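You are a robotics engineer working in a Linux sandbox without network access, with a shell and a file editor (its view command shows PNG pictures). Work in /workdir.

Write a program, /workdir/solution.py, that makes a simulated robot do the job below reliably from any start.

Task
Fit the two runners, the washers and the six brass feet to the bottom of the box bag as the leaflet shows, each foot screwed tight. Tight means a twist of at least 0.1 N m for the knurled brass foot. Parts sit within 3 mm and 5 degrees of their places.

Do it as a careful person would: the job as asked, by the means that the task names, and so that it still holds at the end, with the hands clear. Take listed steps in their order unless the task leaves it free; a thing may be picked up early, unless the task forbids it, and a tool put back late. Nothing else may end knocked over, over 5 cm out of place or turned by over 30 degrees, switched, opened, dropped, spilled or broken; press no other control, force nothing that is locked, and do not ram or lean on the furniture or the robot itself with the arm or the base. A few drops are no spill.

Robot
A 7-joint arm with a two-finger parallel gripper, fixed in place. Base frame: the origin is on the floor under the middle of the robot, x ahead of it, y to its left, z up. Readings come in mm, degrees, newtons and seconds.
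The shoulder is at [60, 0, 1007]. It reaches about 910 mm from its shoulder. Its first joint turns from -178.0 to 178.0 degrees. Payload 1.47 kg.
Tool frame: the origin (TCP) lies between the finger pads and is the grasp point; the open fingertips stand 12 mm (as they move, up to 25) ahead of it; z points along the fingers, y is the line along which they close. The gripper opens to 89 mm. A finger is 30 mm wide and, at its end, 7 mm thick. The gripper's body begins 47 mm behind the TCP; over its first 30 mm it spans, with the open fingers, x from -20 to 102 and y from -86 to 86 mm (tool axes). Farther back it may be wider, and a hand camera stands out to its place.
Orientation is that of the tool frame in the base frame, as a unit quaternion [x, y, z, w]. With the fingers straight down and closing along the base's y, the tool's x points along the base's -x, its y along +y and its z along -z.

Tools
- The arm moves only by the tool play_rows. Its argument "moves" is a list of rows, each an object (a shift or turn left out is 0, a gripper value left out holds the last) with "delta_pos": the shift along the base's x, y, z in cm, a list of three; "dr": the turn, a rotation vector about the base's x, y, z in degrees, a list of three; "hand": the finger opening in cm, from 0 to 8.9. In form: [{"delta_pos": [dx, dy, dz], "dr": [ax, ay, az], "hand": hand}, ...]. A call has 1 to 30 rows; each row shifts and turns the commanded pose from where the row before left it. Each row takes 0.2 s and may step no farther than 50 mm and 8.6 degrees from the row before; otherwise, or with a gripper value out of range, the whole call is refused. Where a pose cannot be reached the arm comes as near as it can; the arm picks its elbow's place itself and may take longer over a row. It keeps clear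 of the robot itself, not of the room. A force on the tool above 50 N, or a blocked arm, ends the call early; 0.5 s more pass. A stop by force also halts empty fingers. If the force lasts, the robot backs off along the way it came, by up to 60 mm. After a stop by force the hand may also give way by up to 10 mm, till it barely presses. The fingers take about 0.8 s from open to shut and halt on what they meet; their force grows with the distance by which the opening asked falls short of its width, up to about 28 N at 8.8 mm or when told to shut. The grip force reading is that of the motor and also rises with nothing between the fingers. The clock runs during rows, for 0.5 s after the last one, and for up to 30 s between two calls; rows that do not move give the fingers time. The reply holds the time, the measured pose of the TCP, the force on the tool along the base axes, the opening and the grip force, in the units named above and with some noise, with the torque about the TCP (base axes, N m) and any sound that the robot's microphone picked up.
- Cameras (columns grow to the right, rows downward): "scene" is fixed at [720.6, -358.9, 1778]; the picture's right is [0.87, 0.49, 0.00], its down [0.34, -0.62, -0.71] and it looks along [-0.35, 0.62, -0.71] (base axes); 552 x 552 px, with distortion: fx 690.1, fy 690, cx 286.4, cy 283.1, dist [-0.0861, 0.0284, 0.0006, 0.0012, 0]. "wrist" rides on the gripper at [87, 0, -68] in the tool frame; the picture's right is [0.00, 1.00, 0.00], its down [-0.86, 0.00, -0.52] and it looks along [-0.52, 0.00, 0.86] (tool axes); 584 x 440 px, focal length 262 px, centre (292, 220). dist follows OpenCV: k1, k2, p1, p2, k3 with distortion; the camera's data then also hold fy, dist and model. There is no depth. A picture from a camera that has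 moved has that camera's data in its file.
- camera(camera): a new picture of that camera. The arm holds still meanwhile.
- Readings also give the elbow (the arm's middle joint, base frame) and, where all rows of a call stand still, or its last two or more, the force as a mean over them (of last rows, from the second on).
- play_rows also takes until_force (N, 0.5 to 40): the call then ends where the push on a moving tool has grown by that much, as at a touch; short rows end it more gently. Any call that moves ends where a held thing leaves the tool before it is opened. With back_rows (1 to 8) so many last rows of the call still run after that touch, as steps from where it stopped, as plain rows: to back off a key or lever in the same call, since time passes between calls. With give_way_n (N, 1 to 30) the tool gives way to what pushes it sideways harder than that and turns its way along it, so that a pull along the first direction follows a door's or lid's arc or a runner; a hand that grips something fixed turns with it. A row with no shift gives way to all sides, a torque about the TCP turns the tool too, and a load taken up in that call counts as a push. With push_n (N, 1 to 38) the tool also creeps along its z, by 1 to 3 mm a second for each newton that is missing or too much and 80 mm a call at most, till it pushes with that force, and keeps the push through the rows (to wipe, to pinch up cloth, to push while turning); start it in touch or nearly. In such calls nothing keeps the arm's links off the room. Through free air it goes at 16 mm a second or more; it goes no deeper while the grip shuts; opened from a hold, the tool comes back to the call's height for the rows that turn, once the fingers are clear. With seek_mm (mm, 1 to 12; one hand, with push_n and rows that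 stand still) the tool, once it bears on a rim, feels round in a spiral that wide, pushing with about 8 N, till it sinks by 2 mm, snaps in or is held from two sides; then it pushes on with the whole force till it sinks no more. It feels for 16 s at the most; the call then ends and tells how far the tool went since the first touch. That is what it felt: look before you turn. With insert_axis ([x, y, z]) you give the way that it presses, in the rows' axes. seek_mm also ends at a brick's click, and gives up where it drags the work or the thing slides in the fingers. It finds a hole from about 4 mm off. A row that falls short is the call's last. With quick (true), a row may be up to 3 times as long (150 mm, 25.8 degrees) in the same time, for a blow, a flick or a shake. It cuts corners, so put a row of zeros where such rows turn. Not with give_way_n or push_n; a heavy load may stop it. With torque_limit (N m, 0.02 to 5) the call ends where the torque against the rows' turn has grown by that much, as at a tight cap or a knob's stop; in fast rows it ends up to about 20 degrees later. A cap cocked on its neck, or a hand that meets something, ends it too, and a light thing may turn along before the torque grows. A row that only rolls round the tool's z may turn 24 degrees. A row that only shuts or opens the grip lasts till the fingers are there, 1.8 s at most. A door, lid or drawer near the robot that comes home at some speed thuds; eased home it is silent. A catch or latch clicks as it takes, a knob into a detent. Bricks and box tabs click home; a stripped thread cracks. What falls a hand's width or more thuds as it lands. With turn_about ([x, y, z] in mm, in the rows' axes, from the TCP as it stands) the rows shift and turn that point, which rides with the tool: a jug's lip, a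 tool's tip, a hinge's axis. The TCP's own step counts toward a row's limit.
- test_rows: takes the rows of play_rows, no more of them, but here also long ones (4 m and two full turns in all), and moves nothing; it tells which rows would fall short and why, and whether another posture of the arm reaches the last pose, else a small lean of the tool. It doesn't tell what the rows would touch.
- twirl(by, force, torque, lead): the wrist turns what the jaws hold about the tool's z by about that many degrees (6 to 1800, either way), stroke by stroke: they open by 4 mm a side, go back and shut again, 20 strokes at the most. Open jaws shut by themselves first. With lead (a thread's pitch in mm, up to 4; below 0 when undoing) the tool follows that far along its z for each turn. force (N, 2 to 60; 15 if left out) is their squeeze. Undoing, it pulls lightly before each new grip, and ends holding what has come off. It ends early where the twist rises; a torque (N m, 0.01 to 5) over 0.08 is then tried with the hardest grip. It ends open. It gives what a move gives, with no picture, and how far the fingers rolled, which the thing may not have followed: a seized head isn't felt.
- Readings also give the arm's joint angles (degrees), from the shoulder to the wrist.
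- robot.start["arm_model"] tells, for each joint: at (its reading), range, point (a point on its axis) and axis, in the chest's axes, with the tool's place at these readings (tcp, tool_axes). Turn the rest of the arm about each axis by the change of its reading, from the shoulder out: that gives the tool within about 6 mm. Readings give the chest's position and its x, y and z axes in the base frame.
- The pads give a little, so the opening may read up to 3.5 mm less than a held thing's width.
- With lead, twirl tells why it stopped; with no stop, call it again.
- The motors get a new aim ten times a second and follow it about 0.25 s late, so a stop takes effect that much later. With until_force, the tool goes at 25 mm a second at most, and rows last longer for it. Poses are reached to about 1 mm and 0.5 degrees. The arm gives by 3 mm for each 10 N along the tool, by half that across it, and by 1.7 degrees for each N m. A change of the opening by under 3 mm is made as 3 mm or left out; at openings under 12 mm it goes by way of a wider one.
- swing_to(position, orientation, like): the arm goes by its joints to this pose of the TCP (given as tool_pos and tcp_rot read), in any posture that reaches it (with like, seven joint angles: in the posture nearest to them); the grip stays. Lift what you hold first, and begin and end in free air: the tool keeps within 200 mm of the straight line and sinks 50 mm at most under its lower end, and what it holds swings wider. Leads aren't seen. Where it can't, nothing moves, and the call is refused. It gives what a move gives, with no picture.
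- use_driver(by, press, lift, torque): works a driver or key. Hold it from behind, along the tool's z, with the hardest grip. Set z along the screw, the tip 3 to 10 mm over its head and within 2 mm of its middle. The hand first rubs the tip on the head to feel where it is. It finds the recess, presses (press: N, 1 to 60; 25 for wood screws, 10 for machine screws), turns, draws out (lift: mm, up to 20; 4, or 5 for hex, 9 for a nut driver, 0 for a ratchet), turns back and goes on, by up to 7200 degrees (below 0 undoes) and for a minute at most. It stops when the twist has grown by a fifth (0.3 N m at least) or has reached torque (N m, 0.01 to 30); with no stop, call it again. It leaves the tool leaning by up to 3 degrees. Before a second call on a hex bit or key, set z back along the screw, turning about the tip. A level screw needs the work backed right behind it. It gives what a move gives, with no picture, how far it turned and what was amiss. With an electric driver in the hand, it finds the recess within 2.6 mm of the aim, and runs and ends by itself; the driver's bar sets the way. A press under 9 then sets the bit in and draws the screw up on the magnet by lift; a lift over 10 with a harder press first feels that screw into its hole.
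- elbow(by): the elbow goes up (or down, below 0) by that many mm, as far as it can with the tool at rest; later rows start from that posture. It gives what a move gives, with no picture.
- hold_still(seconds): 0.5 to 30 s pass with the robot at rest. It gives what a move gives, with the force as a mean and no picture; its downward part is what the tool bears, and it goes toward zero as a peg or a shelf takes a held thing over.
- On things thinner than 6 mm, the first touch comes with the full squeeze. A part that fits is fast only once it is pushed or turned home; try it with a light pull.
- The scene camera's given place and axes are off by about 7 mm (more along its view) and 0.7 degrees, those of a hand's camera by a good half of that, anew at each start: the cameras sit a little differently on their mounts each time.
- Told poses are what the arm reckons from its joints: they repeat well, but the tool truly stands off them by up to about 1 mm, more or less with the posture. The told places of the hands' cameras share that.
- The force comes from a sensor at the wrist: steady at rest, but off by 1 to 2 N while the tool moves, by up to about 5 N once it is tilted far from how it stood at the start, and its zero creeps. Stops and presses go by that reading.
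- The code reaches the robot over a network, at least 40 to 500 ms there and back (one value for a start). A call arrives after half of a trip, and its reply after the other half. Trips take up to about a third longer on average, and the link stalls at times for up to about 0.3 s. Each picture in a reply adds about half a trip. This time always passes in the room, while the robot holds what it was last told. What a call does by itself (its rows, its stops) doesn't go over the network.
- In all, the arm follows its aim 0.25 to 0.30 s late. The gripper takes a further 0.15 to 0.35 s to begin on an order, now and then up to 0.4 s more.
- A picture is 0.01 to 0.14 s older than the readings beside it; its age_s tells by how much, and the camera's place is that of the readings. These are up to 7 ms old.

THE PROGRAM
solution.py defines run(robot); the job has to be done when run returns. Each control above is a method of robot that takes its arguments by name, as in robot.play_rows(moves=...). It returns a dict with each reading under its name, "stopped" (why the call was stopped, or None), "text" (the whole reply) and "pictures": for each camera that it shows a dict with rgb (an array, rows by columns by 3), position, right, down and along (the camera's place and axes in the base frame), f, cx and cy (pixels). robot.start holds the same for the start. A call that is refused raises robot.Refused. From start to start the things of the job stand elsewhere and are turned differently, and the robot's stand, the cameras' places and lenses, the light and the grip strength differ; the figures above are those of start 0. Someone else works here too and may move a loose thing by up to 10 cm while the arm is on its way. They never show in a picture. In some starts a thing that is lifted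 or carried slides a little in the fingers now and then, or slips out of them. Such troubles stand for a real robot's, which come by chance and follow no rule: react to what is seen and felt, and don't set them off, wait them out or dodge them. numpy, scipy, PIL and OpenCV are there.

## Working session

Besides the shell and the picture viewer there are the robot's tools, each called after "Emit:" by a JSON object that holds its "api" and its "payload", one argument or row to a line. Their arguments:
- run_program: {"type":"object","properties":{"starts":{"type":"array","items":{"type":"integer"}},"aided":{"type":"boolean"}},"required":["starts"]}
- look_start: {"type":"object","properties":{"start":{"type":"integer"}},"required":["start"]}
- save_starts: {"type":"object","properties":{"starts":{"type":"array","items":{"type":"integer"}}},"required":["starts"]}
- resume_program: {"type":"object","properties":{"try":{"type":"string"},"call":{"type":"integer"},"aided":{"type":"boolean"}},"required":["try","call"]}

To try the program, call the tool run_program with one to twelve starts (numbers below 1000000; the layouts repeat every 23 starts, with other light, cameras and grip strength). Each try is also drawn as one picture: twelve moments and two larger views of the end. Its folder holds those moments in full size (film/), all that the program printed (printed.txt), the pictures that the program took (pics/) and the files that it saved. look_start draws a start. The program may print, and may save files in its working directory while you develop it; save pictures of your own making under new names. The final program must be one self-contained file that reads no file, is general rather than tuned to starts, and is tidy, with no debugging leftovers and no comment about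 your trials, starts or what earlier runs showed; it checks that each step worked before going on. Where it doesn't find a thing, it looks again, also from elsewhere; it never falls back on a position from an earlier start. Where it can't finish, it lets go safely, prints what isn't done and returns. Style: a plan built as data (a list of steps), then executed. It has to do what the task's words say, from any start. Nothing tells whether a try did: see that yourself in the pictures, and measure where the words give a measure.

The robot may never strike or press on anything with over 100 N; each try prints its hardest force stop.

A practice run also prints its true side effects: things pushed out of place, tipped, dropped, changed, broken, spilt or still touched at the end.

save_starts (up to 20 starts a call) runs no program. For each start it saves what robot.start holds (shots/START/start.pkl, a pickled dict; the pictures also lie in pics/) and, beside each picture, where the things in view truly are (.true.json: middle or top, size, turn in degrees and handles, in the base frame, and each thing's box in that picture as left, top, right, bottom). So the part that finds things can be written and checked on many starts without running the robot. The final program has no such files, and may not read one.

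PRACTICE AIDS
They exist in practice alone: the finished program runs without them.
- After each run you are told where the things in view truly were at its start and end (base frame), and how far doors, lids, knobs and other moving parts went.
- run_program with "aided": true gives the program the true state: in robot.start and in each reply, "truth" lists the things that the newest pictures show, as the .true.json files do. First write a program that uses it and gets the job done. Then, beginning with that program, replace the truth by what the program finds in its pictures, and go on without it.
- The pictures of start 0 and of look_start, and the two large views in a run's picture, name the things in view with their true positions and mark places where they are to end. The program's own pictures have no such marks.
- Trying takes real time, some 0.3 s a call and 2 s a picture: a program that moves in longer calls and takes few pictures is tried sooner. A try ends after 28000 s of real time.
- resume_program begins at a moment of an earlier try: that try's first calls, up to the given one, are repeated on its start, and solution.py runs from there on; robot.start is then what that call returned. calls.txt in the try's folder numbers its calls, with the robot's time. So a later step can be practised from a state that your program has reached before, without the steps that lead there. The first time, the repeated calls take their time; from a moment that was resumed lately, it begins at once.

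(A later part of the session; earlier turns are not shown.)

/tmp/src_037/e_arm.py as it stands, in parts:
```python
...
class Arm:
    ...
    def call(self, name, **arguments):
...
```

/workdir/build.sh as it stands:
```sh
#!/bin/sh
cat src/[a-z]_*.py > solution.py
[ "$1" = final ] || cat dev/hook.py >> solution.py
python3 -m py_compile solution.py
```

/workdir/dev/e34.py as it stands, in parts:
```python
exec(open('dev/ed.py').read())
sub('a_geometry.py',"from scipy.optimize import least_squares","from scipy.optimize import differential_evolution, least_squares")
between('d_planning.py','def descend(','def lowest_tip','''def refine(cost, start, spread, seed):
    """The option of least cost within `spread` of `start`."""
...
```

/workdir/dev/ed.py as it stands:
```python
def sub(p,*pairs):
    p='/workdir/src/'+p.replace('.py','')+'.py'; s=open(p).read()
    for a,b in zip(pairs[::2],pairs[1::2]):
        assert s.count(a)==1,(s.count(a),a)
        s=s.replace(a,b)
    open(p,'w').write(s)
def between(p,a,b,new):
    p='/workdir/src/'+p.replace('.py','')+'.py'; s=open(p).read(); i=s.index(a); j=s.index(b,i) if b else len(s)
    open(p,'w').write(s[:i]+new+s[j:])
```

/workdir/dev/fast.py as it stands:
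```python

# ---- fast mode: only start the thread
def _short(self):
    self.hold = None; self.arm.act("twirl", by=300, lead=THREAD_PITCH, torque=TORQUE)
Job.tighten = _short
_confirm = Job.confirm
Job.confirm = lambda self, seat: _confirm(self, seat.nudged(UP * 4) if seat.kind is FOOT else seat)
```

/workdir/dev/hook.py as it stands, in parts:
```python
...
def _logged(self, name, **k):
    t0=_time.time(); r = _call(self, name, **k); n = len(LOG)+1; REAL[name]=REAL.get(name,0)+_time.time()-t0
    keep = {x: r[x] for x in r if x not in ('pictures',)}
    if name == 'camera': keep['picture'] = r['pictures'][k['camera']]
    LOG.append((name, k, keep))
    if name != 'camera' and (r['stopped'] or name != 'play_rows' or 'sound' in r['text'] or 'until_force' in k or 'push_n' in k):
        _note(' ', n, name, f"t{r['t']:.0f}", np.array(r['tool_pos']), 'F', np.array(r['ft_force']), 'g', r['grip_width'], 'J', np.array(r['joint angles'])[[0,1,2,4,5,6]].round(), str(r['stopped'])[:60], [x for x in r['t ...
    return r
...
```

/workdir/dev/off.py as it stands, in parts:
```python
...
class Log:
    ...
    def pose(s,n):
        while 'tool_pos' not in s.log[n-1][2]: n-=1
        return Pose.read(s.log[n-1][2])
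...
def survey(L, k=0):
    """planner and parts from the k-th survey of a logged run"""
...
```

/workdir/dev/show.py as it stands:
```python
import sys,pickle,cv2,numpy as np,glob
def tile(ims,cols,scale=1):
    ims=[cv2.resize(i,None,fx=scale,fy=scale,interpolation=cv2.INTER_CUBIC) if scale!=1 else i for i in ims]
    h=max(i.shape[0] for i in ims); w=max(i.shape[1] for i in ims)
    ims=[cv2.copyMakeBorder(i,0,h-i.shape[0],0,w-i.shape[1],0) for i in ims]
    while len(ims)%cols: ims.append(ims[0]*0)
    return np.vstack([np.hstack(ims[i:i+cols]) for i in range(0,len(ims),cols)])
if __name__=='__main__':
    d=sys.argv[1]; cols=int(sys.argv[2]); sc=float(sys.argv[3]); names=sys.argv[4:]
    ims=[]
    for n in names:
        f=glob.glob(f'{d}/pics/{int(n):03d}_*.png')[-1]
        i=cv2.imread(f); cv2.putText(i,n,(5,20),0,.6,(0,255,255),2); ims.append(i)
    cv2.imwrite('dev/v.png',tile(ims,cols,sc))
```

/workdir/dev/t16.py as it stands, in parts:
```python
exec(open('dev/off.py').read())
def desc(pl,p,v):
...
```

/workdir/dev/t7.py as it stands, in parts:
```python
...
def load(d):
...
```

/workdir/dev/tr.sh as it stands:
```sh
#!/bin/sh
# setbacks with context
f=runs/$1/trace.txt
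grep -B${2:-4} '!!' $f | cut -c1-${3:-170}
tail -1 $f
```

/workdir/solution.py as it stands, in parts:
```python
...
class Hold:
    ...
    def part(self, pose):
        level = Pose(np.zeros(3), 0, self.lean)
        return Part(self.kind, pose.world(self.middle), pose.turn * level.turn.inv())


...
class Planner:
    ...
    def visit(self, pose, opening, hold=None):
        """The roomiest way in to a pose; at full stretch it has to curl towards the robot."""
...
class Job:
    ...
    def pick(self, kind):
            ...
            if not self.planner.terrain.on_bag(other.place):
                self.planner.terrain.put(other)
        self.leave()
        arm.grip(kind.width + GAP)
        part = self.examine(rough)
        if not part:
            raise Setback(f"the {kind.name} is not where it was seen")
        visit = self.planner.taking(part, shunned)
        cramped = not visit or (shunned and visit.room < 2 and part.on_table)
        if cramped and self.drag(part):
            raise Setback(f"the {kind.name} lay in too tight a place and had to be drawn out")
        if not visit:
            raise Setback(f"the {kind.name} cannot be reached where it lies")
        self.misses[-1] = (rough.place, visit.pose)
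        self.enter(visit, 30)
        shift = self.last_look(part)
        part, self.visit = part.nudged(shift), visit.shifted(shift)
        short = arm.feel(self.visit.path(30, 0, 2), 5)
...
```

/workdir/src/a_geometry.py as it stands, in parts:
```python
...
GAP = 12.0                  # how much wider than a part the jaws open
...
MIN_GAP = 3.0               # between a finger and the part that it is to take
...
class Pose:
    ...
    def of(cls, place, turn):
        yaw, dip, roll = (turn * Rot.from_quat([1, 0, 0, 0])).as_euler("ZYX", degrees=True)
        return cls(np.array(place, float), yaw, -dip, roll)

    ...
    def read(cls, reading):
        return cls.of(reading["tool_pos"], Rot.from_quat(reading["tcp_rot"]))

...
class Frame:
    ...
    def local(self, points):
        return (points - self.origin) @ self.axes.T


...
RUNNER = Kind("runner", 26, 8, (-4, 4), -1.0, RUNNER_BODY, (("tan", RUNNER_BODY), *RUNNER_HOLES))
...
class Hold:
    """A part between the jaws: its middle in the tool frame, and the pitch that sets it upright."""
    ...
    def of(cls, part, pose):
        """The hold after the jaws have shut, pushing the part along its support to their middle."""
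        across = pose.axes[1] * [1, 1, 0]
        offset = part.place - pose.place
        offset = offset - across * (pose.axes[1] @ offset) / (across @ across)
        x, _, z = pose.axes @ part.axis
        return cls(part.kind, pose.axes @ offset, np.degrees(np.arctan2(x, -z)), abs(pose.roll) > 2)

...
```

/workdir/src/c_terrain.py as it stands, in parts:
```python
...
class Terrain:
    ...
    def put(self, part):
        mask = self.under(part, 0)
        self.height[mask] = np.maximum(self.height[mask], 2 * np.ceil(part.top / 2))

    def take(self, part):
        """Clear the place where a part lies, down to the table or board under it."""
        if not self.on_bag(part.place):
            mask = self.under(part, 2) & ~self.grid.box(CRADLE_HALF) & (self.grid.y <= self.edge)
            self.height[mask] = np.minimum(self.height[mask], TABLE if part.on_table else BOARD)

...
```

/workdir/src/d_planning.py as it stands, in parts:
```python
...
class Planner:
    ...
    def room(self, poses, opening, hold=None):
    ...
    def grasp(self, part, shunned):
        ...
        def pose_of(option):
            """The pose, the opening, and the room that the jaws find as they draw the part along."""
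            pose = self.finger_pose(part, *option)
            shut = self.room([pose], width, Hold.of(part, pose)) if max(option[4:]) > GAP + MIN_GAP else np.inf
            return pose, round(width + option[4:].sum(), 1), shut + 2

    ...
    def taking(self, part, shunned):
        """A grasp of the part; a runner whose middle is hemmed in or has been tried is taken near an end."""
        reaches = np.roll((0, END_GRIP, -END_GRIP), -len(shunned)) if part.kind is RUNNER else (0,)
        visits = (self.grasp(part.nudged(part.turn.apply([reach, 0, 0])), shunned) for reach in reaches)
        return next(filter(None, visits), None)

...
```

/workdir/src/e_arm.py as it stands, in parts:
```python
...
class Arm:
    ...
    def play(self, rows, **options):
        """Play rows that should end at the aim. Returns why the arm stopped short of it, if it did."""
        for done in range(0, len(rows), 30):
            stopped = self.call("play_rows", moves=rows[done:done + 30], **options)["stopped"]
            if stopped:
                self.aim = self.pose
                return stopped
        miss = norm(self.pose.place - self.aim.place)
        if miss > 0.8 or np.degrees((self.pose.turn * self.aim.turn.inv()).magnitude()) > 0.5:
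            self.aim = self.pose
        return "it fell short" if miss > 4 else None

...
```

```bash
cd /workdir; cat > /tmp/e1.py <<'EOF'
exec(open('dev/ed.py').read())
sub('d_planning',
'''            """The pose, the opening, and the room that the jaws find as they draw the part along."""
''','''            """The pose, the opening, and the room that wide jaws find as they shut or draw the part along."""
''',
'''            shut = self.room([pose], width, Hold.of(part, pose)) if max(option[4:]) > GAP + MIN_GAP else np.inf
''','''            drawn = Hold.of(part, pose) if np.ptp(option[4:]) > GAP else None
            shut = self.room([pose], width, drawn) if max(option[4:]) > GAP / 2 else np.inf
''')
sub('e_arm',
'''            stopped = self.call("play_rows", moves=rows[done:done + 30], **options)["stopped"]
            if stopped:
                self.aim = self.pose
                return stopped
''','''            reply = self.call("play_rows", moves=rows[done:done + 30], **options)
            if reply["stopped"]:
                self.aim = self.pose
                return reply["stopped"]
            if "out of reach" in reply["text"]:
                break
''')
EOF
python3 /tmp/e1.py; python3 - <<'EOF'
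exec(open('dev/off.py').read())
L=Log('037_start46'); pl,PP,V=survey(L,1)
p=min([q for q in PP if q.kind is RUNNER],key=lambda p:pl.frame.local(p.place)[0]); pl.terrain.take(p)
for q in PP:
    if q is not p: pl.terrain.put(q)
t0=time.time(); v=pl.taking(p,[]); print(v and (pl.frame.local(v.pose.place),v.pose.yaw-pl.frame.yaw,v.pose.pitch,v.pose.roll,v.opening,v.room,v.way), time.time()-t0)
import glob
c=0
for f in sorted(glob.glob('runs/03[678]*/log.pkl')):
    d=pickle.load(open(f,'rb'))['log']
    for i,(nm,k,r) in enumerate(d):
        if nm=='play_rows' and 'out of reach' in r['text']: print(f,i+1,len(k['moves']),[x[50:160] for x in r['text'].split('\n') if 'out of reach' in x])
EOF
cat dev/t16.py | head -30
```

```text
(array([-169.5,    7.4,  782.8]), np.float64(-94.46057856083061), np.float64(0.038779821112487234), np.float64(4.979228753256459), np.float64(57.3), np.float32(0.80464196), array([-0.1, -0.1,  1. ])) 8.849020957946777
runs/036_start56/log.pkl 143 14 ['w 1 (row 1: the arm is stretched; short by 0.0 mm and 0.0 degrees)']
runs/037_start47/log.pkl 157 19 ['w 13 (row 13: joint 5 at its end (1 is at the shoulder); short by 5.0 mm and 5.0 degrees)']
runs/037_start62/log.pkl 110 17 ["w 11 (row 11: the arm would meet the robot's body; short by 10.0 mm and 4.0 degrees)"]
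exec(open('dev/off.py').read())
def desc(pl,p,v):
    h=Hold.of(p,v.pose); side=v.pose.axes[1]@(p.place-v.pose.place)
    return f'yaw{wrap(v.pose.yaw-pl.frame.yaw):.0f} p{v.pose.pitch:.0f} r{v.pose.roll:.0f} o{v.opening:.0f} s{side:.0f} x{h.middle[0]:.0f} z{h.middle[2]:.0f} room{v.room:.0f} sl{pl.body.slack(v.pose):.0f}'
class J(Job):
    def __init__(s,pl,top): s.frame,s.top=pl.frame,top
for s in sys.argv[1:]:
    if '_' in s:
        L=Log(s); pl,PP0,V=survey(L,0); fr,top=L.frame,L.top
        T=list({(o['name'],tuple(o['centre'])):o for n,k,r in L.log[:28] for o in r.get('truth') or []}.values())
    else:
        V,mount,fr,top,T=load13(int(s)); g=Grid(fr,(-300,280),(-440,380),1.5); PP0=[p for kind in STACK for p in detect(V[:7],kind,g,TABLE)]
    PP=[]
    for p in PP0:
        o=min(T,key=lambda o:norm(o['centre']-p.place))
        if norm(o['centre']-p.place)>8: continue
        p=replace(p,place=np.array(o['centre'])-(0.25*UP if p.kind is FOOT else 0))
        if o['tilt']>20: p=replace(p,turn=Rot.from_euler('yz',[o['tilt'] if o['tilt']<170 and abs(o['tilt']-90)>10 else 90*round(o['tilt']/90),o['yaw']],degrees=True))
        PP.append(p)
    ter=Terrain(V[:7],fr,top,PP); body=Body(pickle.load(open(f'shots/{s.split("start")[-1]}/start.pkl','rb'))); pl=Planner(body,ter); job=J(pl,top)
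    PP.sort(key=lambda p:(STACK.index(p.kind),fr.local(p.place)[0])); fst=True
    for p in PP:
        kind=p.kind; t0=time.time(); ter.take(p); out=[]; p0=p
        if kind is WASHER: ter.put(job.seat(RUNNER,(-37,0)))
        if kind is FOOT:
            for spot in product(STUD_ROWS,STUD_COLUMNS): ter.put(job.seat(WASHER,spot)); ter.put(job.seat(FOOT,spot))
        try:
            for k in range(4):
                pl.lookouts(p,0); v=pl.grasp(p,[]); h=Hold.of(p,v.pose); out.append(desc(pl,p,v)); 
                if k==0: v0=v
```

```bash
cd /workdir; cat > /tmp/e1.py <<'EOF'
exec(open('dev/ed.py').read())
sub('f_job',
'''        cramped = not visit or (shunned and visit.room < 2 and part.on_table)
''','''        cramped = not visit or (visit.room < 2 and len(shunned) > (0 if part.on_table else 2))
''')
EOF
python3 /tmp/e1.py; ./build.sh; cat dev/fast.py >> solution.py; rm -rf /tmp/src_040; cp -r src /tmp/src_040
```

```text
(no output)
```

Emit:
{"api": "run_program", "payload": {
  "starts": [69,70,72,73,74,75,76,77,78,79,80,82],
  "aided": true
}}

```text
start 69: the program ran to its end; ended at 928 s after 405 calls; force stops 0; side effects: none; picture: runs/041_start69/film.png
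truly, at the start (base frame, mm): tan leather runner middle [234.0, 350.0, 759.0], turned -49.0 degrees; tan leather runner middle [276.0, 386.0, 759.0], turned -49.0 degrees; black washer middle [168.0, 590.0, 758.0], turned -45.0 degrees; black washer middle [211.0, 632.0, 758.0], turned -45.0 degrees; black washer middle [253.0, 674.0, 758.0], turned -45.0 degrees; black washer middle [438.0, 268.0, 758.0], turned -45.0 degrees; black washer middle [480.0, 311.0, 758.0], turned -45.0 degrees; black washer middle [522.0, 353.0, 758.0], turned -45.0 degrees; knurled brass foot middle [186.0, 521.0, 747.0], turned -140.0 degrees; knurled brass foot middle [120.0, 494.0, 747.0], turned 46.0 degrees; knurled brass foot middle [287.0, 628.0, 747.0], turned -131.0 degrees; knurled brass foot middle [621.0, 399.0, 747.0], turned -124.0 degrees; knurled brass foot middle [548.0, 487.0, 747.0], turned -13.0 degrees; knurled brass foot middle [536.0, 429.0, 747.0], turned -77.0 degrees; red tint bottle middle [515.0, 99.0, 782.0], turned -49.0 degrees; black tint bottle middle [571.0, 155.0, 782.0], turned -25.0 degrees
truly, at the end (base frame, mm): tan leather runner middle [399.0, 507.0, 867.0], turned -45.0 degrees; tan leather runner middle [346.0, 455.0, 867.0], turned -45.0 degrees; black washer middle [347.0, 454.0, 873.0], turned -55.0 degrees; black washer middle [339.0, 567.0, 873.0], turned -45.0 degrees; black washer middle [287.0, 514.0, 873.0], turned -10.0 degrees; black washer middle [399.0, 507.0, 873.0], turned -9.0 degrees; knurled brass foot middle [346.0, 454.0, 886.0], turned -156.0 degrees; knurled brass foot middle [286.0, 514.0, 886.0], turned 78.0 degrees; knurled brass foot middle [339.0, 567.0, 886.0], turned -28.0 degrees; knurled brass foot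 middle [399.0, 507.0, 886.0], turned 84.0 degrees; upturned box bag middle [371.0, 478.0, 816.0], turned -45.0 degrees; runner rest middle [255.0, 368.0, 747.0], turned -49.0 degrees; fittings board middle [499.0, 292.0, 751.0], turned -45.0 degrees; red tint bottle middle [515.0, 99.0, 782.0], turned -49.0 degrees; black tint bottle middle [571.0, 155.0, 782.0], turned -25.0 degrees; fittings board middle [191.0, 651.0, 751.0], turned -45.0 degrees
The job is done.

start 70: the program ran to its end; ended at 940 s after 392 calls; force stops 0; side effects: none; picture: runs/041_start70/film.png
truly, at the start (base frame, mm): tan leather runner middle [333.0, 173.0, 759.0], turned -89.0 degrees; tan leather runner middle [389.0, 173.0, 759.0], turned -89.0 degrees; black washer middle [449.0, 370.0, 758.0], turned -90.0 degrees; black washer middle [509.0, 370.0, 758.0], turned -90.0 degrees; black washer middle [569.0, 370.0, 758.0], turned -90.0 degrees; black washer middle [380.0, -7.0, 758.0], turned -89.0 degrees; black washer middle [440.0, -6.0, 758.0], turned -89.0 degrees; black washer middle [500.0, -5.0, 758.0], turned -89.0 degrees; knurled brass foot middle [366.0, 354.0, 747.0], turned 28.0 degrees; knurled brass foot middle [634.0, 346.0, 747.0], turned 32.0 degrees; knurled brass foot middle [489.0, 484.0, 747.0], turned 42.0 degrees; knurled brass foot middle [698.0, 152.0, 747.0], turned 97.0 degrees; knurled brass foot middle [608.0, -109.0, 747.0], turned 39.0 degrees; fittings board middle [509.0, 397.0, 751.0], turned -90.0 degrees; upturned box bag middle [551.0, 175.0, 816.0], turned -90.0 degrees; runner rest middle [361.0, 173.0, 747.0], turned -89.0 degrees
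truly, at the end (base frame, mm): tan leather runner middle [590.0, 175.0, 867.0], turned -90.0 degrees; tan leather runner middle [516.0, 174.0, 867.0], turned -90.0 degrees; black washer middle [591.0, 90.0, 873.0], turned -119.0 degrees; black washer middle [517.0, 259.0, 873.0], turned -104.0 degrees; black washer middle [515.0, 174.0, 873.0], turned -141.0 degrees; black washer middle [590.0, 174.0, 873.0], turned -75.0 degrees; black washer middle [516.0, 90.0, 873.0], turned -29.0 degrees; knurled brass foot middle [590.0, 90.0, 886.0], turned 58.0 degrees; knurled brass foot middle [590.0, 175.0, 886.0], turned 77.0 degrees; knurled brass foot middle [516.0, 175.0, 886.0], turned -140.0 degrees; knurled brass foot middle [516.0, 90.0, 886.0], turned 146.0 degrees; upturned box bag middle [550.0, 175.0, 816.0], turned -90.0 degrees; runner rest middle [361.0, 173.0, 747.0], turned -89.0 degrees; fittings board middle [440.0, -33.0, 751.0], turned -89.0 degrees; fittings board middle [509.0, 397.0, 751.0], turned -90.0 degrees; red tint bottle middle [384.0, -194.0, 782.0], turned -94.0 degrees
The job is done.

start 72: the program ran to its end; ended at 1682 s after 770 calls; force stops 0; side effects: feet foot2 on the floor; picture: runs/041_start72/film.png
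truly, at the start (base frame, mm): tan leather runner middle [155.0, 435.0, 759.0], turned -34.0 degrees; tan leather runner middle [187.0, 482.0, 759.0], turned -34.0 degrees; black washer middle [77.0, 584.0, 758.0], turned -47.0 degrees; black washer middle [121.0, 626.0, 758.0], turned -47.0 degrees; black washer middle [362.0, 349.0, 758.0], turned -43.0 degrees; black washer middle [403.0, 393.0, 758.0], turned -43.0 degrees; black washer middle [444.0, 437.0, 758.0], turned -43.0 degrees; knurled brass foot middle [-5.0, 547.0, 747.0], turned 87.0 degrees; knurled brass foot middle [534.0, 439.0, 747.0], turned 88.0 degrees; knurled brass foot middle [444.0, 589.0, 747.0], turned -55.0 degrees; knurled brass foot middle [493.0, 301.0, 747.0], turned -103.0 degrees; runner rest middle [171.0, 458.0, 747.0], turned -34.0 degrees; red tint bottle middle [444.0, 170.0, 782.0], turned -49.0 degrees; upturned box bag middle [301.0, 549.0, 816.0], turned -45.0 degrees; fittings board middle [423.0, 375.0, 751.0], turned -43.0 degrees; black tint bottle middle [500.0, 226.0, 782.0], turned -25.0 degrees
truly, at the end (base frame, mm): tan leather runner middle [327.0, 577.0, 867.0], turned -45.0 degrees; tan leather runner middle [275.0, 525.0, 867.0], turned 135.0 degrees; black washer middle [328.0, 577.0, 873.0], turned -78.0 degrees; black washer middle [336.0, 465.0, 873.0], turned -77.0 degrees; black washer middle [388.0, 517.0, 873.0], turned -129.0 degrees; black washer middle [276.0, 524.0, 873.0], turned -28.0 degrees; black washer middle [268.0, 637.0, 873.0], turned 33.0 degrees; black washer middle [216.0, 584.0, 873.0], turned 33.0 degrees; knurled brass foot middle [216.0, 585.0, 886.0], turned -180.0 degrees; knurled brass foot middle [388.0, 517.0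, 886.0], turned 118.0 degrees; knurled brass foot middle [276.0, 525.0, 886.0], turned 161.0 degrees; knurled brass foot middle [328.0, 577.0, 886.0], turned 14.0 degrees; knurled brass foot middle [268.0, 637.0, 886.0], turned 76.0 degrees; upturned box bag middle [300.0, 549.0, 816.0], turned -45.0 degrees; runner rest middle [171.0, 458.0, 747.0], turned -34.0 degrees; fittings board middle [423.0, 375.0, 751.0], turned -43.0 degrees
lay the near runner: the arm was stopped: stopped in row 4: the held thing left the tool; the commanded pose is now the measured one
screw on the far middle foot: the foot has moved
screw on the far middle foot: the arm was stopped: stopped in row 9: the held thing left the tool; the commanded pose is now the measured one
screw on the near right foot: the foot is not where it was seen
screw on the near right foot: no loose foot is seen
screw on the near right foot: the foot is not where it was seen
screw on the near right foot: no loose foot is seen
screw on the near right foot: no loose foot is seen
screw on the near right foot: the foot is not where it was seen
screw on the near right foot: the foot is not where it was seen
screw on the near right foot: no loose foot is seen
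screw on the near right foot: the foot is not where it was seen
screw on the near right foot: the foot is not where it was seen
screw on the near right foot: the foot is not where it was seen
screw on the near right foot: the foot is not where it was seen
Not done: screw on the near right foot

start 73: the program ran to its end; ended at 1013 s after 457 calls; force stops 0; side effects: none; picture: runs/041_start73/film.png
truly, at the start (base frame, mm): tan leather runner middle [445.0, 93.0, 759.0], turned -88.0 degrees; tan leather runner middle [501.0, 95.0, 759.0], turned -88.0 degrees; black washer middle [549.0, 270.0, 758.0], turned -90.0 degrees; black washer middle [609.0, 270.0, 758.0], turned -90.0 degrees; black washer middle [669.0, 270.0, 758.0], turned -90.0 degrees; black washer middle [547.0, -115.0, 758.0], turned -88.0 degrees; black washer middle [607.0, -113.0, 758.0], turned -88.0 degrees; black washer middle [667.0, -112.0, 758.0], turned -88.0 degrees; knurled brass foot middle [568.0, 373.0, 747.0], turned 108.0 degrees; knurled brass foot middle [468.0, 293.0, 747.0], turned -11.0 degrees; knurled brass foot middle [574.0, 220.0, 747.0], turned 64.0 degrees; knurled brass foot middle [461.0, -74.0, 747.0], turned 136.0 degrees; knurled brass foot middle [772.0, -108.0, 747.0], turned -175.0 degrees; knurled brass foot middle [446.0, -171.0, 747.0], turned -53.0 degrees; runner rest middle [473.0, 94.0, 747.0], turned -88.0 degrees; fittings board middle [609.0, 297.0, 751.0], turned -90.0 degrees
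truly, at the end (base frame, mm): tan leather runner middle [690.0, 76.0, 867.0], turned -90.0 degrees; tan leather runner middle [616.0, 75.0, 867.0], turned -90.0 degrees; black washer middle [616.0, 75.0, 873.0], turned -98.0 degrees; black washer middle [689.0, 160.0, 873.0], turned -97.0 degrees; black washer middle [690.0, -9.0, 873.0], turned -113.0 degrees; black washer middle [690.0, 75.0, 873.0], turned -68.0 degrees; black washer middle [617.0, -10.0, 873.0], turned -68.0 degrees; black washer middle [616.0, 160.0, 873.0], turned -29.0 degrees; knurled brass foot middle [616.0, 75.0, 886.0], turned 146.0 degrees; knurled brass foot middle [690.0, 75.0, 886.0], turned 22.0 degrees; knurled brass foot middle [616.0, 160.0, 886.0], turned 39.0 degrees; knurled brass foot middle [690.0, -10.0, 886.0], turned -122.0 degrees; knurled brass foot middle [690.0, 160.0, 886.0], turned -85.0 degrees; knurled brass foot middle [616.0, -10.0, 886.0], turned 36.0 degrees; runner rest middle [473.0, 94.0, 747.0], turned -88.0 degrees; upturned box bag middle [650.0, 75.0, 816.0], turned -90.0 degrees
put on the far right washer: the stud does not show through the washer
put on the far right washer: the stud does not show through the washer
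screw on the far middle foot: the arm was stopped: stopped in row 5: the held thing left the tool; the commanded pose is now the measured one
screw on the far right foot: the arm was stopped: stopped in row 7: the held thing left the tool; the commanded pose is now the measured one
The job is done.

start 74: the program ran to its end; ended at 1109 s after 466 calls; force stops 0; side effects: none; picture: runs/041_start74/film.png
truly, at the start (base frame, mm): tan leather runner middle [263.0, 405.0, 759.0], turned -49.0 degrees; tan leather runner middle [306.0, 442.0, 759.0], turned -49.0 degrees; black washer middle [178.0, 603.0, 758.0], turned -39.0 degrees; black washer middle [216.0, 649.0, 758.0], turned -39.0 degrees; black washer middle [254.0, 696.0, 758.0], turned -39.0 degrees; black washer middle [456.0, 359.0, 758.0], turned -41.0 degrees; black washer middle [495.0, 404.0, 758.0], turned -41.0 degrees; black washer middle [535.0, 449.0, 758.0], turned -41.0 degrees; knurled brass foot middle [112.0, 531.0, 747.0], turned 144.0 degrees; knurled brass foot middle [151.0, 751.0, 747.0], turned 41.0 degrees; knurled brass foot middle [376.0, 313.0, 747.0], turned 123.0 degrees; knurled brass foot middle [597.0, 523.0, 747.0], turned 31.0 degrees; knurled brass foot middle [479.0, 254.0, 747.0], turned 130.0 degrees; red tint bottle middle [515.0, 170.0, 782.0], turned -49.0 degrees; black tint bottle middle [571.0, 226.0, 782.0], turned -25.0 degrees
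truly, at the end (base frame, mm): tan leather runner middle [400.0, 576.0, 867.0], turned -45.0 degrees; tan leather runner middle [348.0, 524.0, 867.0], turned -45.0 degrees; black washer middle [340.0, 636.0, 873.0], turned -42.0 degrees; black washer middle [400.0, 576.0, 873.0], turned -98.0 degrees; black washer middle [347.0, 524.0, 873.0], turned -66.0 degrees; black washer middle [460.0, 516.0, 873.0], turned -35.0 degrees; black washer middle [288.0, 584.0, 873.0], turned 14.0 degrees; black washer middle [408.0, 465.0, 873.0], turned -2.0 degrees; knurled brass foot middle [288.0, 585.0, 886.0], turned 88.0 degrees; knurled brass foot middle [348.0, 524.0, 886.0], turned 177.0 degrees; knurled brass foot middle [408.0, 464.0, 886.0], turned -135.0 degrees; knurled brass foot middle [340.0, 637.0, 886.0], turned -165.0 degrees; knurled brass foot middle [460.0, 517.0, 886.0], turned 92.0 degrees; knurled brass foot middle [400.0, 577.0, 886.0], turned -156.0 degrees; runner rest middle [285.0, 424.0, 747.0], turned -49.0 degrees; upturned box bag middle [372.0, 549.0, 816.0], turned -45.0 degrees
put on the near middle washer: the stud does not show through the washer
screw on the near left foot: the foot lay in too tight a place and had to be drawn out
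The job is done.

start 75: the program ran to its end; ended at 973 s after 407 calls; force stops 0; side effects: none; picture: runs/041_start75/film.png
truly, at the start (base frame, mm): tan leather runner middle [172.0, 349.0, 759.0], turned -45.0 degrees; tan leather runner middle [211.0, 388.0, 759.0], turned -45.0 degrees; black washer middle [97.0, 522.0, 758.0], turned -45.0 degrees; black washer middle [139.0, 564.0, 758.0], turned -45.0 degrees; black washer middle [182.0, 606.0, 758.0], turned -45.0 degrees; black washer middle [390.0, 231.0, 758.0], turned -23.0 degrees; black washer middle [414.0, 286.0, 758.0], turned -23.0 degrees; black washer middle [437.0, 341.0, 758.0], turned -23.0 degrees; knurled brass foot middle [223.0, 746.0, 747.0], turned -173.0 degrees; knurled brass foot middle [58.0, 461.0, 747.0], turned 152.0 degrees; knurled brass foot middle [117.0, 630.0, 755.0], turned 90.0 degrees; knurled brass foot middle [307.0, 219.0, 747.0], turned -121.0 degrees; knurled brass foot middle [182.0, 274.0, 747.0], turned 65.0 degrees; knurled brass foot middle [352.0, 165.0, 747.0], turned -108.0 degrees; upturned box bag middle [301.0, 478.0, 816.0], turned -45.0 degrees; runner rest middle [191.0, 368.0, 747.0], turned -45.0 degrees
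truly, at the end (base frame, mm): tan leather runner middle [330.0, 506.0, 867.0], turned -45.0 degrees; tan leather runner middle [277.0, 454.0, 867.0], turned -45.0 degrees; black washer middle [337.0, 394.0, 873.0], turned -76.0 degrees; black washer middle [218.0, 514.0, 873.0], turned -80.0 degrees; black washer middle [270.0, 566.0, 873.0], turned 6.0 degrees; black washer middle [277.0, 454.0, 873.0], turned 24.0 degrees; knurled brass foot middle [217.0, 515.0, 886.0], turned -126.0 degrees; knurled brass foot middle [337.0, 394.0, 886.0], turned 120.0 degrees; knurled brass foot middle [270.0, 567.0, 886.0], turned -33.0 degrees; knurled brass foot middle [277.0, 454.0, 886.0], turned -21.0 degrees; upturned box bag middle [301.0, 479.0, 816.0], turned -45.0 degrees; runner rest middle [191.0, 368.0, 747.0], turned -45.0 degrees; fittings board middle [438.0, 275.0, 751.0], turned -23.0 degrees; fittings board middle [120.0, 583.0, 751.0], turned -45.0 degrees; red tint bottle middle [444.0, 99.0, 782.0], turned -49.0 degrees; black tint bottle middle [500.0, 155.0, 782.0], turned -25.0 degrees
The job is done.

start 76: the program ran to its end; ended at 1168 s after 512 calls; force stops 0; side effects: none; picture: runs/041_start76/film.png
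truly, at the start (base frame, mm): tan leather runner middle [453.0, 257.0, 759.0], turned -83.0 degrees; tan leather runner middle [508.0, 264.0, 759.0], turned -83.0 degrees; black washer middle [549.0, 420.0, 758.0], turned -90.0 degrees; black washer middle [609.0, 420.0, 758.0], turned -90.0 degrees; black washer middle [669.0, 420.0, 758.0], turned -90.0 degrees; black washer middle [535.0, 37.0, 758.0], turned -90.0 degrees; black washer middle [595.0, 38.0, 758.0], turned -90.0 degrees; black washer middle [655.0, 38.0, 758.0], turned -90.0 degrees; knurled brass foot middle [445.0, 398.0, 747.0], turned -114.0 degrees; knurled brass foot middle [760.0, 434.0, 747.0], turned 3.0 degrees; knurled brass foot middle [732.0, 518.0, 747.0], turned -55.0 degrees; knurled brass foot middle [752.0, 3.0, 747.0], turned 87.0 degrees; knurled brass foot middle [749.0, 71.0, 747.0], turned -114.0 degrees; knurled brass foot middle [556.0, -77.0, 747.0], turned 74.0 degrees; runner rest middle [480.0, 261.0, 747.0], turned -83.0 degrees; upturned box bag middle [651.0, 225.0, 816.0], turned -90.0 degrees
truly, at the end (base frame, mm): tan leather runner middle [690.0, 225.0, 867.0], turned -90.0 degrees; tan leather runner middle [616.0, 226.0, 867.0], turned -90.0 degrees; black washer middle [616.0, 310.0, 873.0], turned -93.0 degrees; black washer middle [690.0, 141.0, 873.0], turned -102.0 degrees; black washer middle [691.0, 310.0, 873.0], turned -86.0 degrees; black washer middle [690.0, 226.0, 873.0], turned -75.0 degrees; black washer middle [617.0, 225.0, 873.0], turned -96.0 degrees; black washer middle [617.0, 141.0, 873.0], turned -31.0 degrees; knurled brass foot middle [616.0, 226.0, 886.0], turned -84.0 degrees; knurled brass foot middle [690.0, 141.0,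 886.0], turned 41.0 degrees; knurled brass foot middle [616.0, 141.0, 886.0], turned 5.0 degrees; knurled brass foot middle [691.0, 311.0, 886.0], turned 128.0 degrees; knurled brass foot middle [690.0, 226.0, 886.0], turned 46.0 degrees; knurled brass foot middle [617.0, 311.0, 886.0], turned -131.0 degrees; runner rest middle [480.0, 261.0, 747.0], turned -83.0 degrees; upturned box bag middle [651.0, 226.0, 816.0], turned -90.0 degrees
screw on the near right foot: the fingers met something 5 mm above the foot
screw on the near right foot: the foot is not where it was seen
screw on the near right foot: the foot is not where it was seen
screw on the near right foot: the foot lay in too tight a place and had to be drawn out
screw on the near right foot: the arm was stopped: it fell short
The job is done.

start 77: the program ran to its end; ended at 1172 s after 453 calls; force stops 0; side effects: none; picture: runs/041_start77/film.png
truly, at the start (base frame, mm): tan leather runner middle [348.0, 57.0, 759.0], turned -79.0 degrees; tan leather runner middle [403.0, 67.0, 759.0], turned -79.0 degrees; black washer middle [432.0, 303.0, 758.0], turned -100.0 degrees; black washer middle [491.0, 293.0, 758.0], turned -100.0 degrees; black washer middle [550.0, 283.0, 758.0], turned -100.0 degrees; black washer middle [484.0, -155.0, 758.0], turned -93.0 degrees; black washer middle [544.0, -158.0, 758.0], turned -93.0 degrees; black washer middle [604.0, -162.0, 758.0], turned -93.0 degrees; knurled brass foot middle [362.0, 318.0, 747.0], turned 65.0 degrees; knurled brass foot middle [695.0, 366.0, 747.0], turned -48.0 degrees; knurled brass foot middle [437.0, 206.0, 747.0], turned 137.0 degrees; knurled brass foot middle [405.0, -201.0, 747.0], turned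 90.0 degrees; knurled brass foot middle [665.0, -128.0, 747.0], turned -144.0 degrees; knurled brass foot middle [334.0, -74.0, 747.0], turned 176.0 degrees; upturned box bag middle [551.0, 75.0, 816.0], turned -90.0 degrees; runner rest middle [376.0, 62.0, 747.0], turned -79.0 degrees
truly, at the end (base frame, mm): tan leather runner middle [591.0, 75.0, 867.0], turned -91.0 degrees; tan leather runner middle [517.0, 76.0, 867.0], turned -90.0 degrees; black washer middle [591.0, 159.0, 873.0], turned -144.0 degrees; black washer middle [590.0, -10.0, 873.0], turned -112.0 degrees; black washer middle [591.0, 75.0, 873.0], turned -108.0 degrees; black washer middle [516.0, 75.0, 873.0], turned -57.0 degrees; black washer middle [516.0, -10.0, 873.0], turned -71.0 degrees; black washer middle [518.0, 160.0, 873.0], turned -47.0 degrees; knurled brass foot middle [517.0, -10.0, 886.0], turned 89.0 degrees; knurled brass foot middle [591.0, -10.0, 886.0], turned -13.0 degrees; knurled brass foot middle [591.0, 75.0, 886.0], turned -165.0 degrees; knurled brass foot middle [591.0, 160.0, 886.0], turned -165.0 degrees; knurled brass foot middle [517.0, 160.0, 886.0], turned -51.0 degrees; knurled brass foot middle [517.0, 75.0, 886.0], turned -107.0 degrees; upturned box bag middle [551.0, 75.0, 816.0], turned -90.0 degrees; runner rest middle [376.0, 62.0, 747.0], turned -79.0 degrees
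screw on the far middle foot: the arm was stopped: stopped in row 5: the held thing left the tool; the commanded pose is now the measured one
screw on the near left foot: the fingers met something 18 mm above the foot
screw on the near right foot: the foot is not where it was seen
The job is done.

start 78: the program ran to its end; ended at 1852 s after 642 calls; force stops 0; side effects: none; picture: runs/041_start78/film.png
truly, at the start (base frame, mm): tan leather runner middle [279.0, 152.0, 759.0], turned -90.0 degrees; tan leather runner middle [335.0, 152.0, 759.0], turned -90.0 degrees; black washer middle [326.0, 395.0, 758.0], turned -88.0 degrees; black washer middle [386.0, 398.0, 758.0], turned -88.0 degrees; black washer middle [446.0, 400.0, 758.0], turned -88.0 degrees; black washer middle [383.0, -17.0, 758.0], turned -89.0 degrees; black washer middle [443.0, -17.0, 758.0], turned -89.0 degrees; black washer middle [503.0, -16.0, 758.0], turned -89.0 degrees; knurled brass foot middle [220.0, 224.0, 747.0], turned -155.0 degrees; knurled brass foot middle [576.0, 462.0, 747.0], turned 51.0 degrees; knurled brass foot middle [282.0, 311.0, 747.0], turned -19.0 degrees; knurled brass foot middle [433.0, -129.0, 747.0], turned -142.0 degrees; knurled brass foot middle [556.0, -28.0, 747.0], turned -74.0 degrees; knurled brass foot middle [313.0, -52.0, 747.0], turned 112.0 degrees; upturned box bag middle [451.0, 175.0, 816.0], turned -90.0 degrees; runner rest middle [307.0, 152.0, 747.0], turned -90.0 degrees
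truly, at the end (base frame, mm): tan leather runner middle [490.0, 176.0, 867.0], turned -90.0 degrees; tan leather runner middle [417.0, 175.0, 867.0], turned -90.0 degrees; black washer middle [417.0, 175.0, 873.0], turned -130.0 degrees; black washer middle [417.0, 261.0, 873.0], turned -100.0 degrees; black washer middle [490.0, 176.0, 873.0], turned -116.0 degrees; black washer middle [490.0, 91.0, 873.0], turned -54.0 degrees; black washer middle [417.0, 91.0, 873.0], turned 34.0 degrees; black washer middle [490.0, 261.0, 873.0], turned -34.0 degrees; knurled brass foot middle [490.0, 261.0, 886.0], turned -126.0 degrees; knurled brass foot middle [416.0, 261.0, 886.0], turned -128.0 degrees; knurled brass foot middle [416.0, 91.0, 886.0], turned 66.0 degrees; knurled brass foot middle [490.0, 176.0, 886.0], turned 38.0 degrees; knurled brass foot middle [416.0, 176.0, 886.0], turned 54.0 degrees; knurled brass foot middle [490.0, 91.0, 886.0], turned 125.0 degrees; upturned box bag middle [450.0, 176.0, 816.0], turned -90.0 degrees; runner rest middle [304.0, 145.0, 747.0], turned -90.0 degrees
screw on the far right foot: the arm was stopped: stopped in row 5: the held thing left the tool; the commanded pose is now the measured one
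screw on the near right foot: the arm was stopped: stopped in row 5: the held thing left the tool; the commanded pose is now the measured one
screw on the near right foot: the foot lay in too tight a place and had to be drawn out
screw on the near right foot: the arm was stopped: stopped in row 1: the held thing left the tool; the commanded pose is now the measured one
screw on the near right foot: the arm was stopped: stopped in row 5: the held thing left the tool; the commanded pose is now the measured one
The job is done.

start 79: the program ran to its end; ended at 1259 s after 535 calls; force stops 0; side effects: none; picture: runs/041_start79/film.png
truly, at the start (base frame, mm): tan leather runner middle [216.0, 441.0, 759.0], turned -32.0 degrees; tan leather runner middle [246.0, 488.0, 759.0], turned -32.0 degrees; black washer middle [126.0, 650.0, 758.0], turned -45.0 degrees; black washer middle [169.0, 692.0, 758.0], turned -45.0 degrees; black washer middle [211.0, 735.0, 758.0], turned -45.0 degrees; black washer middle [395.0, 370.0, 758.0], turned -43.0 degrees; black washer middle [435.0, 415.0, 758.0], turned -43.0 degrees; black washer middle [476.0, 459.0, 758.0], turned -43.0 degrees; knurled brass foot middle [111.0, 795.0, 747.0], turned 175.0 degrees; knurled brass foot middle [143.0, 589.0, 747.0], turned 108.0 degrees; knurled brass foot middle [35.0, 668.0, 747.0], turned 160.0 degrees; knurled brass foot middle [362.0, 270.0, 747.0], turned 147.0 degrees; knurled brass foot middle [507.0, 380.0, 755.0], turned -32.0 degrees; knurled brass foot middle [564.0, 372.0, 747.0], turned -31.0 degrees; red tint bottle middle [479.0, 205.0, 782.0], turned -49.0 degrees; black tint bottle middle [535.0, 261.0, 782.0], turned -25.0 degrees
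truly, at the end (base frame, mm): tan leather runner middle [364.0, 611.0, 867.0], turned -45.0 degrees; tan leather runner middle [312.0, 560.0, 867.0], turned -45.0 degrees; black washer middle [425.0, 552.0, 873.0], turned -75.0 degrees; black washer middle [252.0, 619.0, 873.0], turned -42.0 degrees; black washer middle [364.0, 612.0, 873.0], turned -29.0 degrees; black washer middle [312.0, 560.0, 873.0], turned -31.0 degrees; black washer middle [373.0, 500.0, 873.0], turned -42.0 degrees; black washer middle [303.0, 671.0, 873.0], turned 52.0 degrees; knurled brass foot middle [312.0, 559.0, 886.0], turned 125.0 degrees; knurled brass foot middle [424.0, 552.0, 886.0], turned 139.0 degrees; knurled brass foot middle [252.0, 619.0, 886.0], turned 26.0 degrees; knurled brass foot middle [304.0, 672.0, 886.0], turned -118.0 degrees; knurled brass foot middle [372.0, 499.0, 886.0], turned 58.0 degrees; knurled brass foot middle [364.0, 612.0, 886.0], turned 120.0 degrees; runner rest middle [231.0, 464.0, 747.0], turned -32.0 degrees; upturned box bag middle [336.0, 584.0, 816.0], turned -45.0 degrees
screw on the far left foot: the arm was stopped: stopped in row 6: the held thing left the tool; the commanded pose is now the measured one
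screw on the near right foot: the foot lay in too tight a place and had to be drawn out
The job is done.

start 80: the program ran to its end; ended at 931 s after 400 calls; force stops 0; side effects: none; picture: runs/041_start80/film.png
truly, at the start (base frame, mm): tan leather runner middle [454.0, 181.0, 759.0], turned -84.0 degrees; tan leather runner middle [509.0, 187.0, 759.0], turned -84.0 degrees; black washer middle [549.0, 370.0, 758.0], turned -90.0 degrees; black washer middle [609.0, 370.0, 758.0], turned -90.0 degrees; black washer middle [669.0, 370.0, 758.0], turned -90.0 degrees; black washer middle [503.0, -43.0, 758.0], turned -98.0 degrees; black washer middle [562.0, -52.0, 758.0], turned -98.0 degrees; black washer middle [622.0, -60.0, 758.0], turned -98.0 degrees; knurled brass foot middle [590.0, 319.0, 747.0], turned 2.0 degrees; knurled brass foot middle [436.0, 388.0, 747.0], turned -107.0 degrees; knurled brass foot middle [747.0, 404.0, 747.0], turned 163.0 degrees; knurled brass foot middle [753.0, -61.0, 747.0], turned -31.0 degrees; knurled brass foot middle [679.0, 12.0, 747.0], turned -162.0 degrees; knurled brass foot middle [702.0, -38.0, 747.0], turned -96.0 degrees; runner rest middle [482.0, 184.0, 747.0], turned -84.0 degrees; fittings board middle [609.0, 397.0, 751.0], turned -90.0 degrees
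truly, at the end (base frame, mm): tan leather runner middle [691.0, 175.0, 867.0], turned -90.0 degrees; tan leather runner middle [617.0, 175.0, 867.0], turned -90.0 degrees; black washer middle [691.0, 260.0, 873.0], turned -94.0 degrees; black washer middle [691.0, 90.0, 873.0], turned -107.0 degrees; black washer middle [618.0, 89.0, 873.0], turned -103.0 degrees; black washer middle [617.0, 260.0, 873.0], turned -69.0 degrees; black washer middle [691.0, 175.0, 873.0], turned -84.0 degrees; black washer middle [617.0, 174.0, 873.0], turned -85.0 degrees; knurled brass foot middle [617.0, 89.0, 886.0], turned 0.0 degrees; knurled brass foot middle [617.0, 174.0, 886.0], turned -18.0 degrees; knurled brass foot middle [691.0, 90.0, 886.0], turned -141.0 degrees; knurled brass foot middle [617.0, 259.0, 886.0], turned 56.0 degrees; knurled brass foot middle [691.0, 175.0, 886.0], turned 3.0 degrees; knurled brass foot middle [691.0, 260.0, 886.0], turned -21.0 degrees; runner rest middle [482.0, 184.0, 747.0], turned -84.0 degrees; upturned box bag middle [651.0, 174.0, 816.0], turned -90.0 degrees
The job is done.

start 82: the program ran to its end; ended at 1026 s after 440 calls; force stops 0; side effects: none; picture: runs/041_start82/film.png
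truly, at the start (base frame, mm): tan leather runner middle [234.0, 332.0, 759.0], turned -36.0 degrees; tan leather runner middle [267.0, 377.0, 759.0], turned -36.0 degrees; black washer middle [162.0, 544.0, 758.0], turned -45.0 degrees; black washer middle [204.0, 586.0, 758.0], turned -45.0 degrees; black washer middle [247.0, 629.0, 758.0], turned -45.0 degrees; black washer middle [458.0, 296.0, 758.0], turned -69.0 degrees; black washer middle [514.0, 317.0, 758.0], turned -69.0 degrees; black washer middle [570.0, 339.0, 758.0], turned -69.0 degrees; knurled brass foot middle [292.0, 674.0, 747.0], turned -44.0 degrees; knurled brass foot middle [92.0, 528.0, 747.0], turned -97.0 degrees; knurled brass foot middle [215.0, 539.0, 747.0], turned 50.0 degrees; knurled brass foot middle [542.0, 229.0, 749.0], turned 30.0 degrees; knurled brass foot middle [590.0, 441.0, 747.0], turned 22.0 degrees; knurled brass foot middle [423.0, 163.0, 747.0], turned -120.0 degrees; red tint bottle middle [515.0, 99.0, 782.0], turned -49.0 degrees; black tint bottle middle [571.0, 155.0, 782.0], turned -25.0 degrees
truly, at the end (base frame, mm): tan leather runner middle [398.0, 507.0, 867.0], turned -45.0 degrees; tan leather runner middle [347.0, 455.0, 867.0], turned -45.0 degrees; black washer middle [287.0, 515.0, 873.0], turned -56.0 degrees; black washer middle [459.0, 446.0, 873.0], turned -72.0 degrees; black washer middle [407.0, 394.0, 873.0], turned -120.0 degrees; black washer middle [339.0, 567.0, 873.0], turned -38.0 degrees; black washer middle [399.0, 507.0, 873.0], turned -40.0 degrees; knurled brass foot middle [399.0, 506.0, 886.0], turned 47.0 degrees; knurled brass foot middle [459.0, 446.0, 886.0], turned 17.0 degrees; knurled brass foot middle [407.0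, 394.0, 886.0], turned 176.0 degrees; knurled brass foot middle [286.0, 514.0, 886.0], turned 96.0 degrees; knurled brass foot middle [339.0, 567.0, 886.0], turned -25.0 degrees; upturned box bag middle [371.0, 478.0, 816.0], turned -45.0 degrees; runner rest middle [251.0, 355.0, 747.0], turned -36.0 degrees; fittings board middle [524.0, 292.0, 751.0], turned -69.0 degrees; fittings board middle [185.0, 605.0, 751.0], turned -45.0 degrees
screw on the far left foot: the foot has moved
The job is done.
```

```bash
cd /workdir; for s in 72 78; do echo == $s; dev/tr.sh 041_start$s 4 135 | grep -v "elbow\|map\|locate.*None\|not where\|no loose\|^--" | head -34; done; for s in 73 74; do echo == $s; grep -B5 -A1 "show through" runs/041_start$s/trace.txt | cut -c1-135; done
```

```text
== 72
    grasp [-131.3   33.7  759.1] yaw 101 p 0 r -13 o 38 room 9 slack 217 [-0.   0.  19.8] lean -0
    69 last_look runner shift [0.1 0.1 0. ] tilt 0.0 err 0.29 true-est [ 1.   0.1 -0.1] tilt 0
  70 play_rows t149 [183.6 478.7 779. ] F [-0.2 -0.2  0.1] g 37.6 J [ 72.  18.   3. -17.  17. -55.] None []
  72 play_rows t152 [171.4 460.3 868.9] F [ 0.  -0.4  0. ] g 0. J [ 70.   2.   8. -10.  31. -61.] stopped in row 4: the held thing left
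  !! 72 the arm was stopped: stopped in row 4: the held thing left the tool; the commanded pose is now the measured one
# 297 screw on the far middle foot
    302 locate foot [442.8 589.3 748. ] shift [ 0.1  0.3 -0.8] tilt 0 true-est [ 1.2 -0.5 -0.1] tilt 0
    grasp [126.4 -72.2 747.1] yaw 45 p 0 r 0 o 30 room 9 slack 22 [ 0.   0.  20.7] lean -0
    306 last_look foot shift [0. 0. 0.] tilt 0.0 err inf true-est [ 45.2 -68.5  -0.1] tilt 0
  !! 306 the foot has moved
    grasp [ 81.4 155.8 747.3] yaw -75 p 0 r 7 o 30 room 7 slack 9 [12. -0. 21.] lean 0
    338 last_look foot shift [ 0.2 -0.6  0. ] tilt 0.0 err 0.68 true-est [ 0.2  0.  -0.3] tilt 0
  339 play_rows t765 [237.7 722.  768.2] F [ 0.3 -0.5  0.1] g 30.4 J [ 77.  69.  -2.  -0.  61. 107.] None []
  341 play_rows t769 [232.  695.9 940.3] F [ 0.3 -0.6  0.3] g 0. J [ 78.  51.  -2.  -0.  75. 107.] stopped in row 9: the held thing lef
  !! 341 the arm was stopped: stopped in row 9: the held thing left the tool; the commanded pose is now the measured one
== 78
    grasp [-141.2 -226.5  746.5] yaw -15 p 0 r 0 o 30 room 12 slack 32 [ 0.   0.  20.7] lean 0
    318 last_look foot shift [-0.3  0.2  0. ] tilt 0.0 err 0.31 true-est [ 0.5 -0.6  0.5] tilt 0
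  319 play_rows t862 [312.9 -51.9 766.9] F [0.  0.9 0.3] g 30.7 J [  7. -14. -24. -15.  22.  13.] None []
  321 play_rows t866 [312.2 -51.8 874.6] F [ 0.   1.  -0.3] g 0. J [  6. -39. -19. -15.  53.  15.] stopped in row 5: the held thing lef
  !! 321 the arm was stopped: stopped in row 5: the held thing left the tool; the commanded pose is now the measured one
    grasp [-172.7  136.2  747.7] yaw 60 p 0 r 0 o 30 room 12 slack 156 [ 0.   0.  20.7] lean -0
    500 last_look foot shift [0.4 0.3 0. ] tilt 0.0 err 0.23 true-est [ 0.4 -0.5 -0.7] tilt 0
  501 play_rows t1419 [281.4 312.  767.8] F [-0.2  1.  -0.1] g 30.7 J [64.  8. -9.  3. 26. -8.] None []
  504 play_rows t1426 [351.6 196.8 941.4] F [ 0.   1.1 -0.2] g 0. J [ 56. -23. -20.  -9.  59.   4.] stopped in row 5: the held thing le
  !! 504 the arm was stopped: stopped in row 5: the held thing left the tool; the commanded pose is now the measured one
    drag [-147.7  281.7  777.6] yaw -43 p -29 r -1 o 84 room 12
    drag [-114.6  293.3  777.6] yaw -43 p -29 r -1 o 84 room 8
  538 play_rows t1534 [272.1 445.8 778.1] F [0.3 0.6 0.4] g 84.5 J [39. 24. 18. 40. 36. 65.] stopped in row 20: the force on the tool c
  539 play_rows t1541 [339.3 469.9 759.1] F [-1.3  1.4  4.9] g 84.8 J [38. 35. 14. 34. 41. 66.] None []
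  !! 539 the foot lay in too tight a place and had to be drawn out
  540 play_rows t1542 [347.4 462.7 773.4] F [ 0.1  0.9 -0.5] g 84. J [37. 33. 13. 33. 44. 66.] stopped in row 1: the held thing left th
  !! 540 the arm was stopped: stopped in row 1: the held thing left the tool; the commanded pose is now the measured one
    575 last_look foot shift [ 0.8 -1.   0. ] tilt 180.0 err 0.32 true-est [-0.7  0.1  0.4] tilt 180
  576 play_rows t1652 [330.8 479.8 771.4] F [ 0.   0.8 -0.1] g 29.6 J [  66.   36.  -22.   74.   60. -129.] None []
  578 play_rows t1656 [383.  417.5 854.8] F [-0.1  1.  -0.5] g 0. J [  62.   26.  -30.   63.   70. -125.] stopped in row 5: the held th
  !! 578 the arm was stopped: stopped in row 5: the held thing left the tool; the commanded pose is now the measured one
== 73
  131 play_rows t245 [669.2 269.  777.1] F [-0.1 -0.2  0.8] g 36.3 J [19. 52.  7. -7. 57. -2.] None []
    136 sight_hold washer shift [-0.2 -0.3  0.1] tilt 1.1 err 0.40 true-est [1.  0.1 0.2] tilt 0
    136 bag_shift stud shift [0.4 0.1 0. ] tilt 0.0 err 0.40 
  138 play_rows t259 [693.6 -10.8 901.9] F [-0.1  0.   1.3] g 22.9 J [-0. 36. -1.  0. 67. -1.] stopped in row 11: the force on the tool
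  139 play_rows t262 [693.2 -10.5 901.3] F [-1.2  0.   3.2] g 22.6 J [-0. 36. -1.  0. 67. -1.] None []
  !! 140 the stud does not show through the washer
    depth washer 3.7 lean 0.3
    144 sight_hold washer shift [-0.4  0.   0.2] tilt 3.6 err 0.73 true-est [2.5 0.7 1.1] tilt 4
    144 bag_shift stud shift [0.2 0.  0. ] tilt 0.0 err 0.60 
  146 play_rows t272 [692.6 -11.3 901. ] F [-0.7  0.4  1.6] g 21.8 J [-0. 34. -1.  1. 64. -1.] stopped in row 14: the force on the tool
  147 play_rows t276 [692.2 -11.2 900.7] F [-2.3  0.5  7.2] g 21.8 J [-0. 34. -1.  1. 64. -1.] None []
  !! 148 the stud does not show through the washer
    depth washer 4.2 lean 1.1
== 74
  204 play_rows t410 [253.9 695.3 777.5] F [-0.2  0.2  1. ] g 36.4 J [ 73.  67.   3.  -3.  67. -14.] None []
    209 sight_hold washer shift [-0.1 -0.3  0.2] tilt 0.6 err 0.32 true-est [0.  0.5 0. ] tilt 0
    209 bag_shift stud shift [-0.2 -0.   0. ] tilt 0.0 err 0.49 
  211 play_rows t423 [348.1 525.1 902.1] F [-0.1  0.2  1.3] g 23.7 J [64. 27. -4.  2. 59. -0.] stopped in row 12: the force on the tool
  212 play_rows t427 [348.3 525.  901.1] F [-0.7 -2.5  5.7] g 23.7 J [64. 27. -4.  2. 59. -0.] None []
  !! 213 the stud does not show through the washer
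    depth washer 2.8 lean 1.7
```

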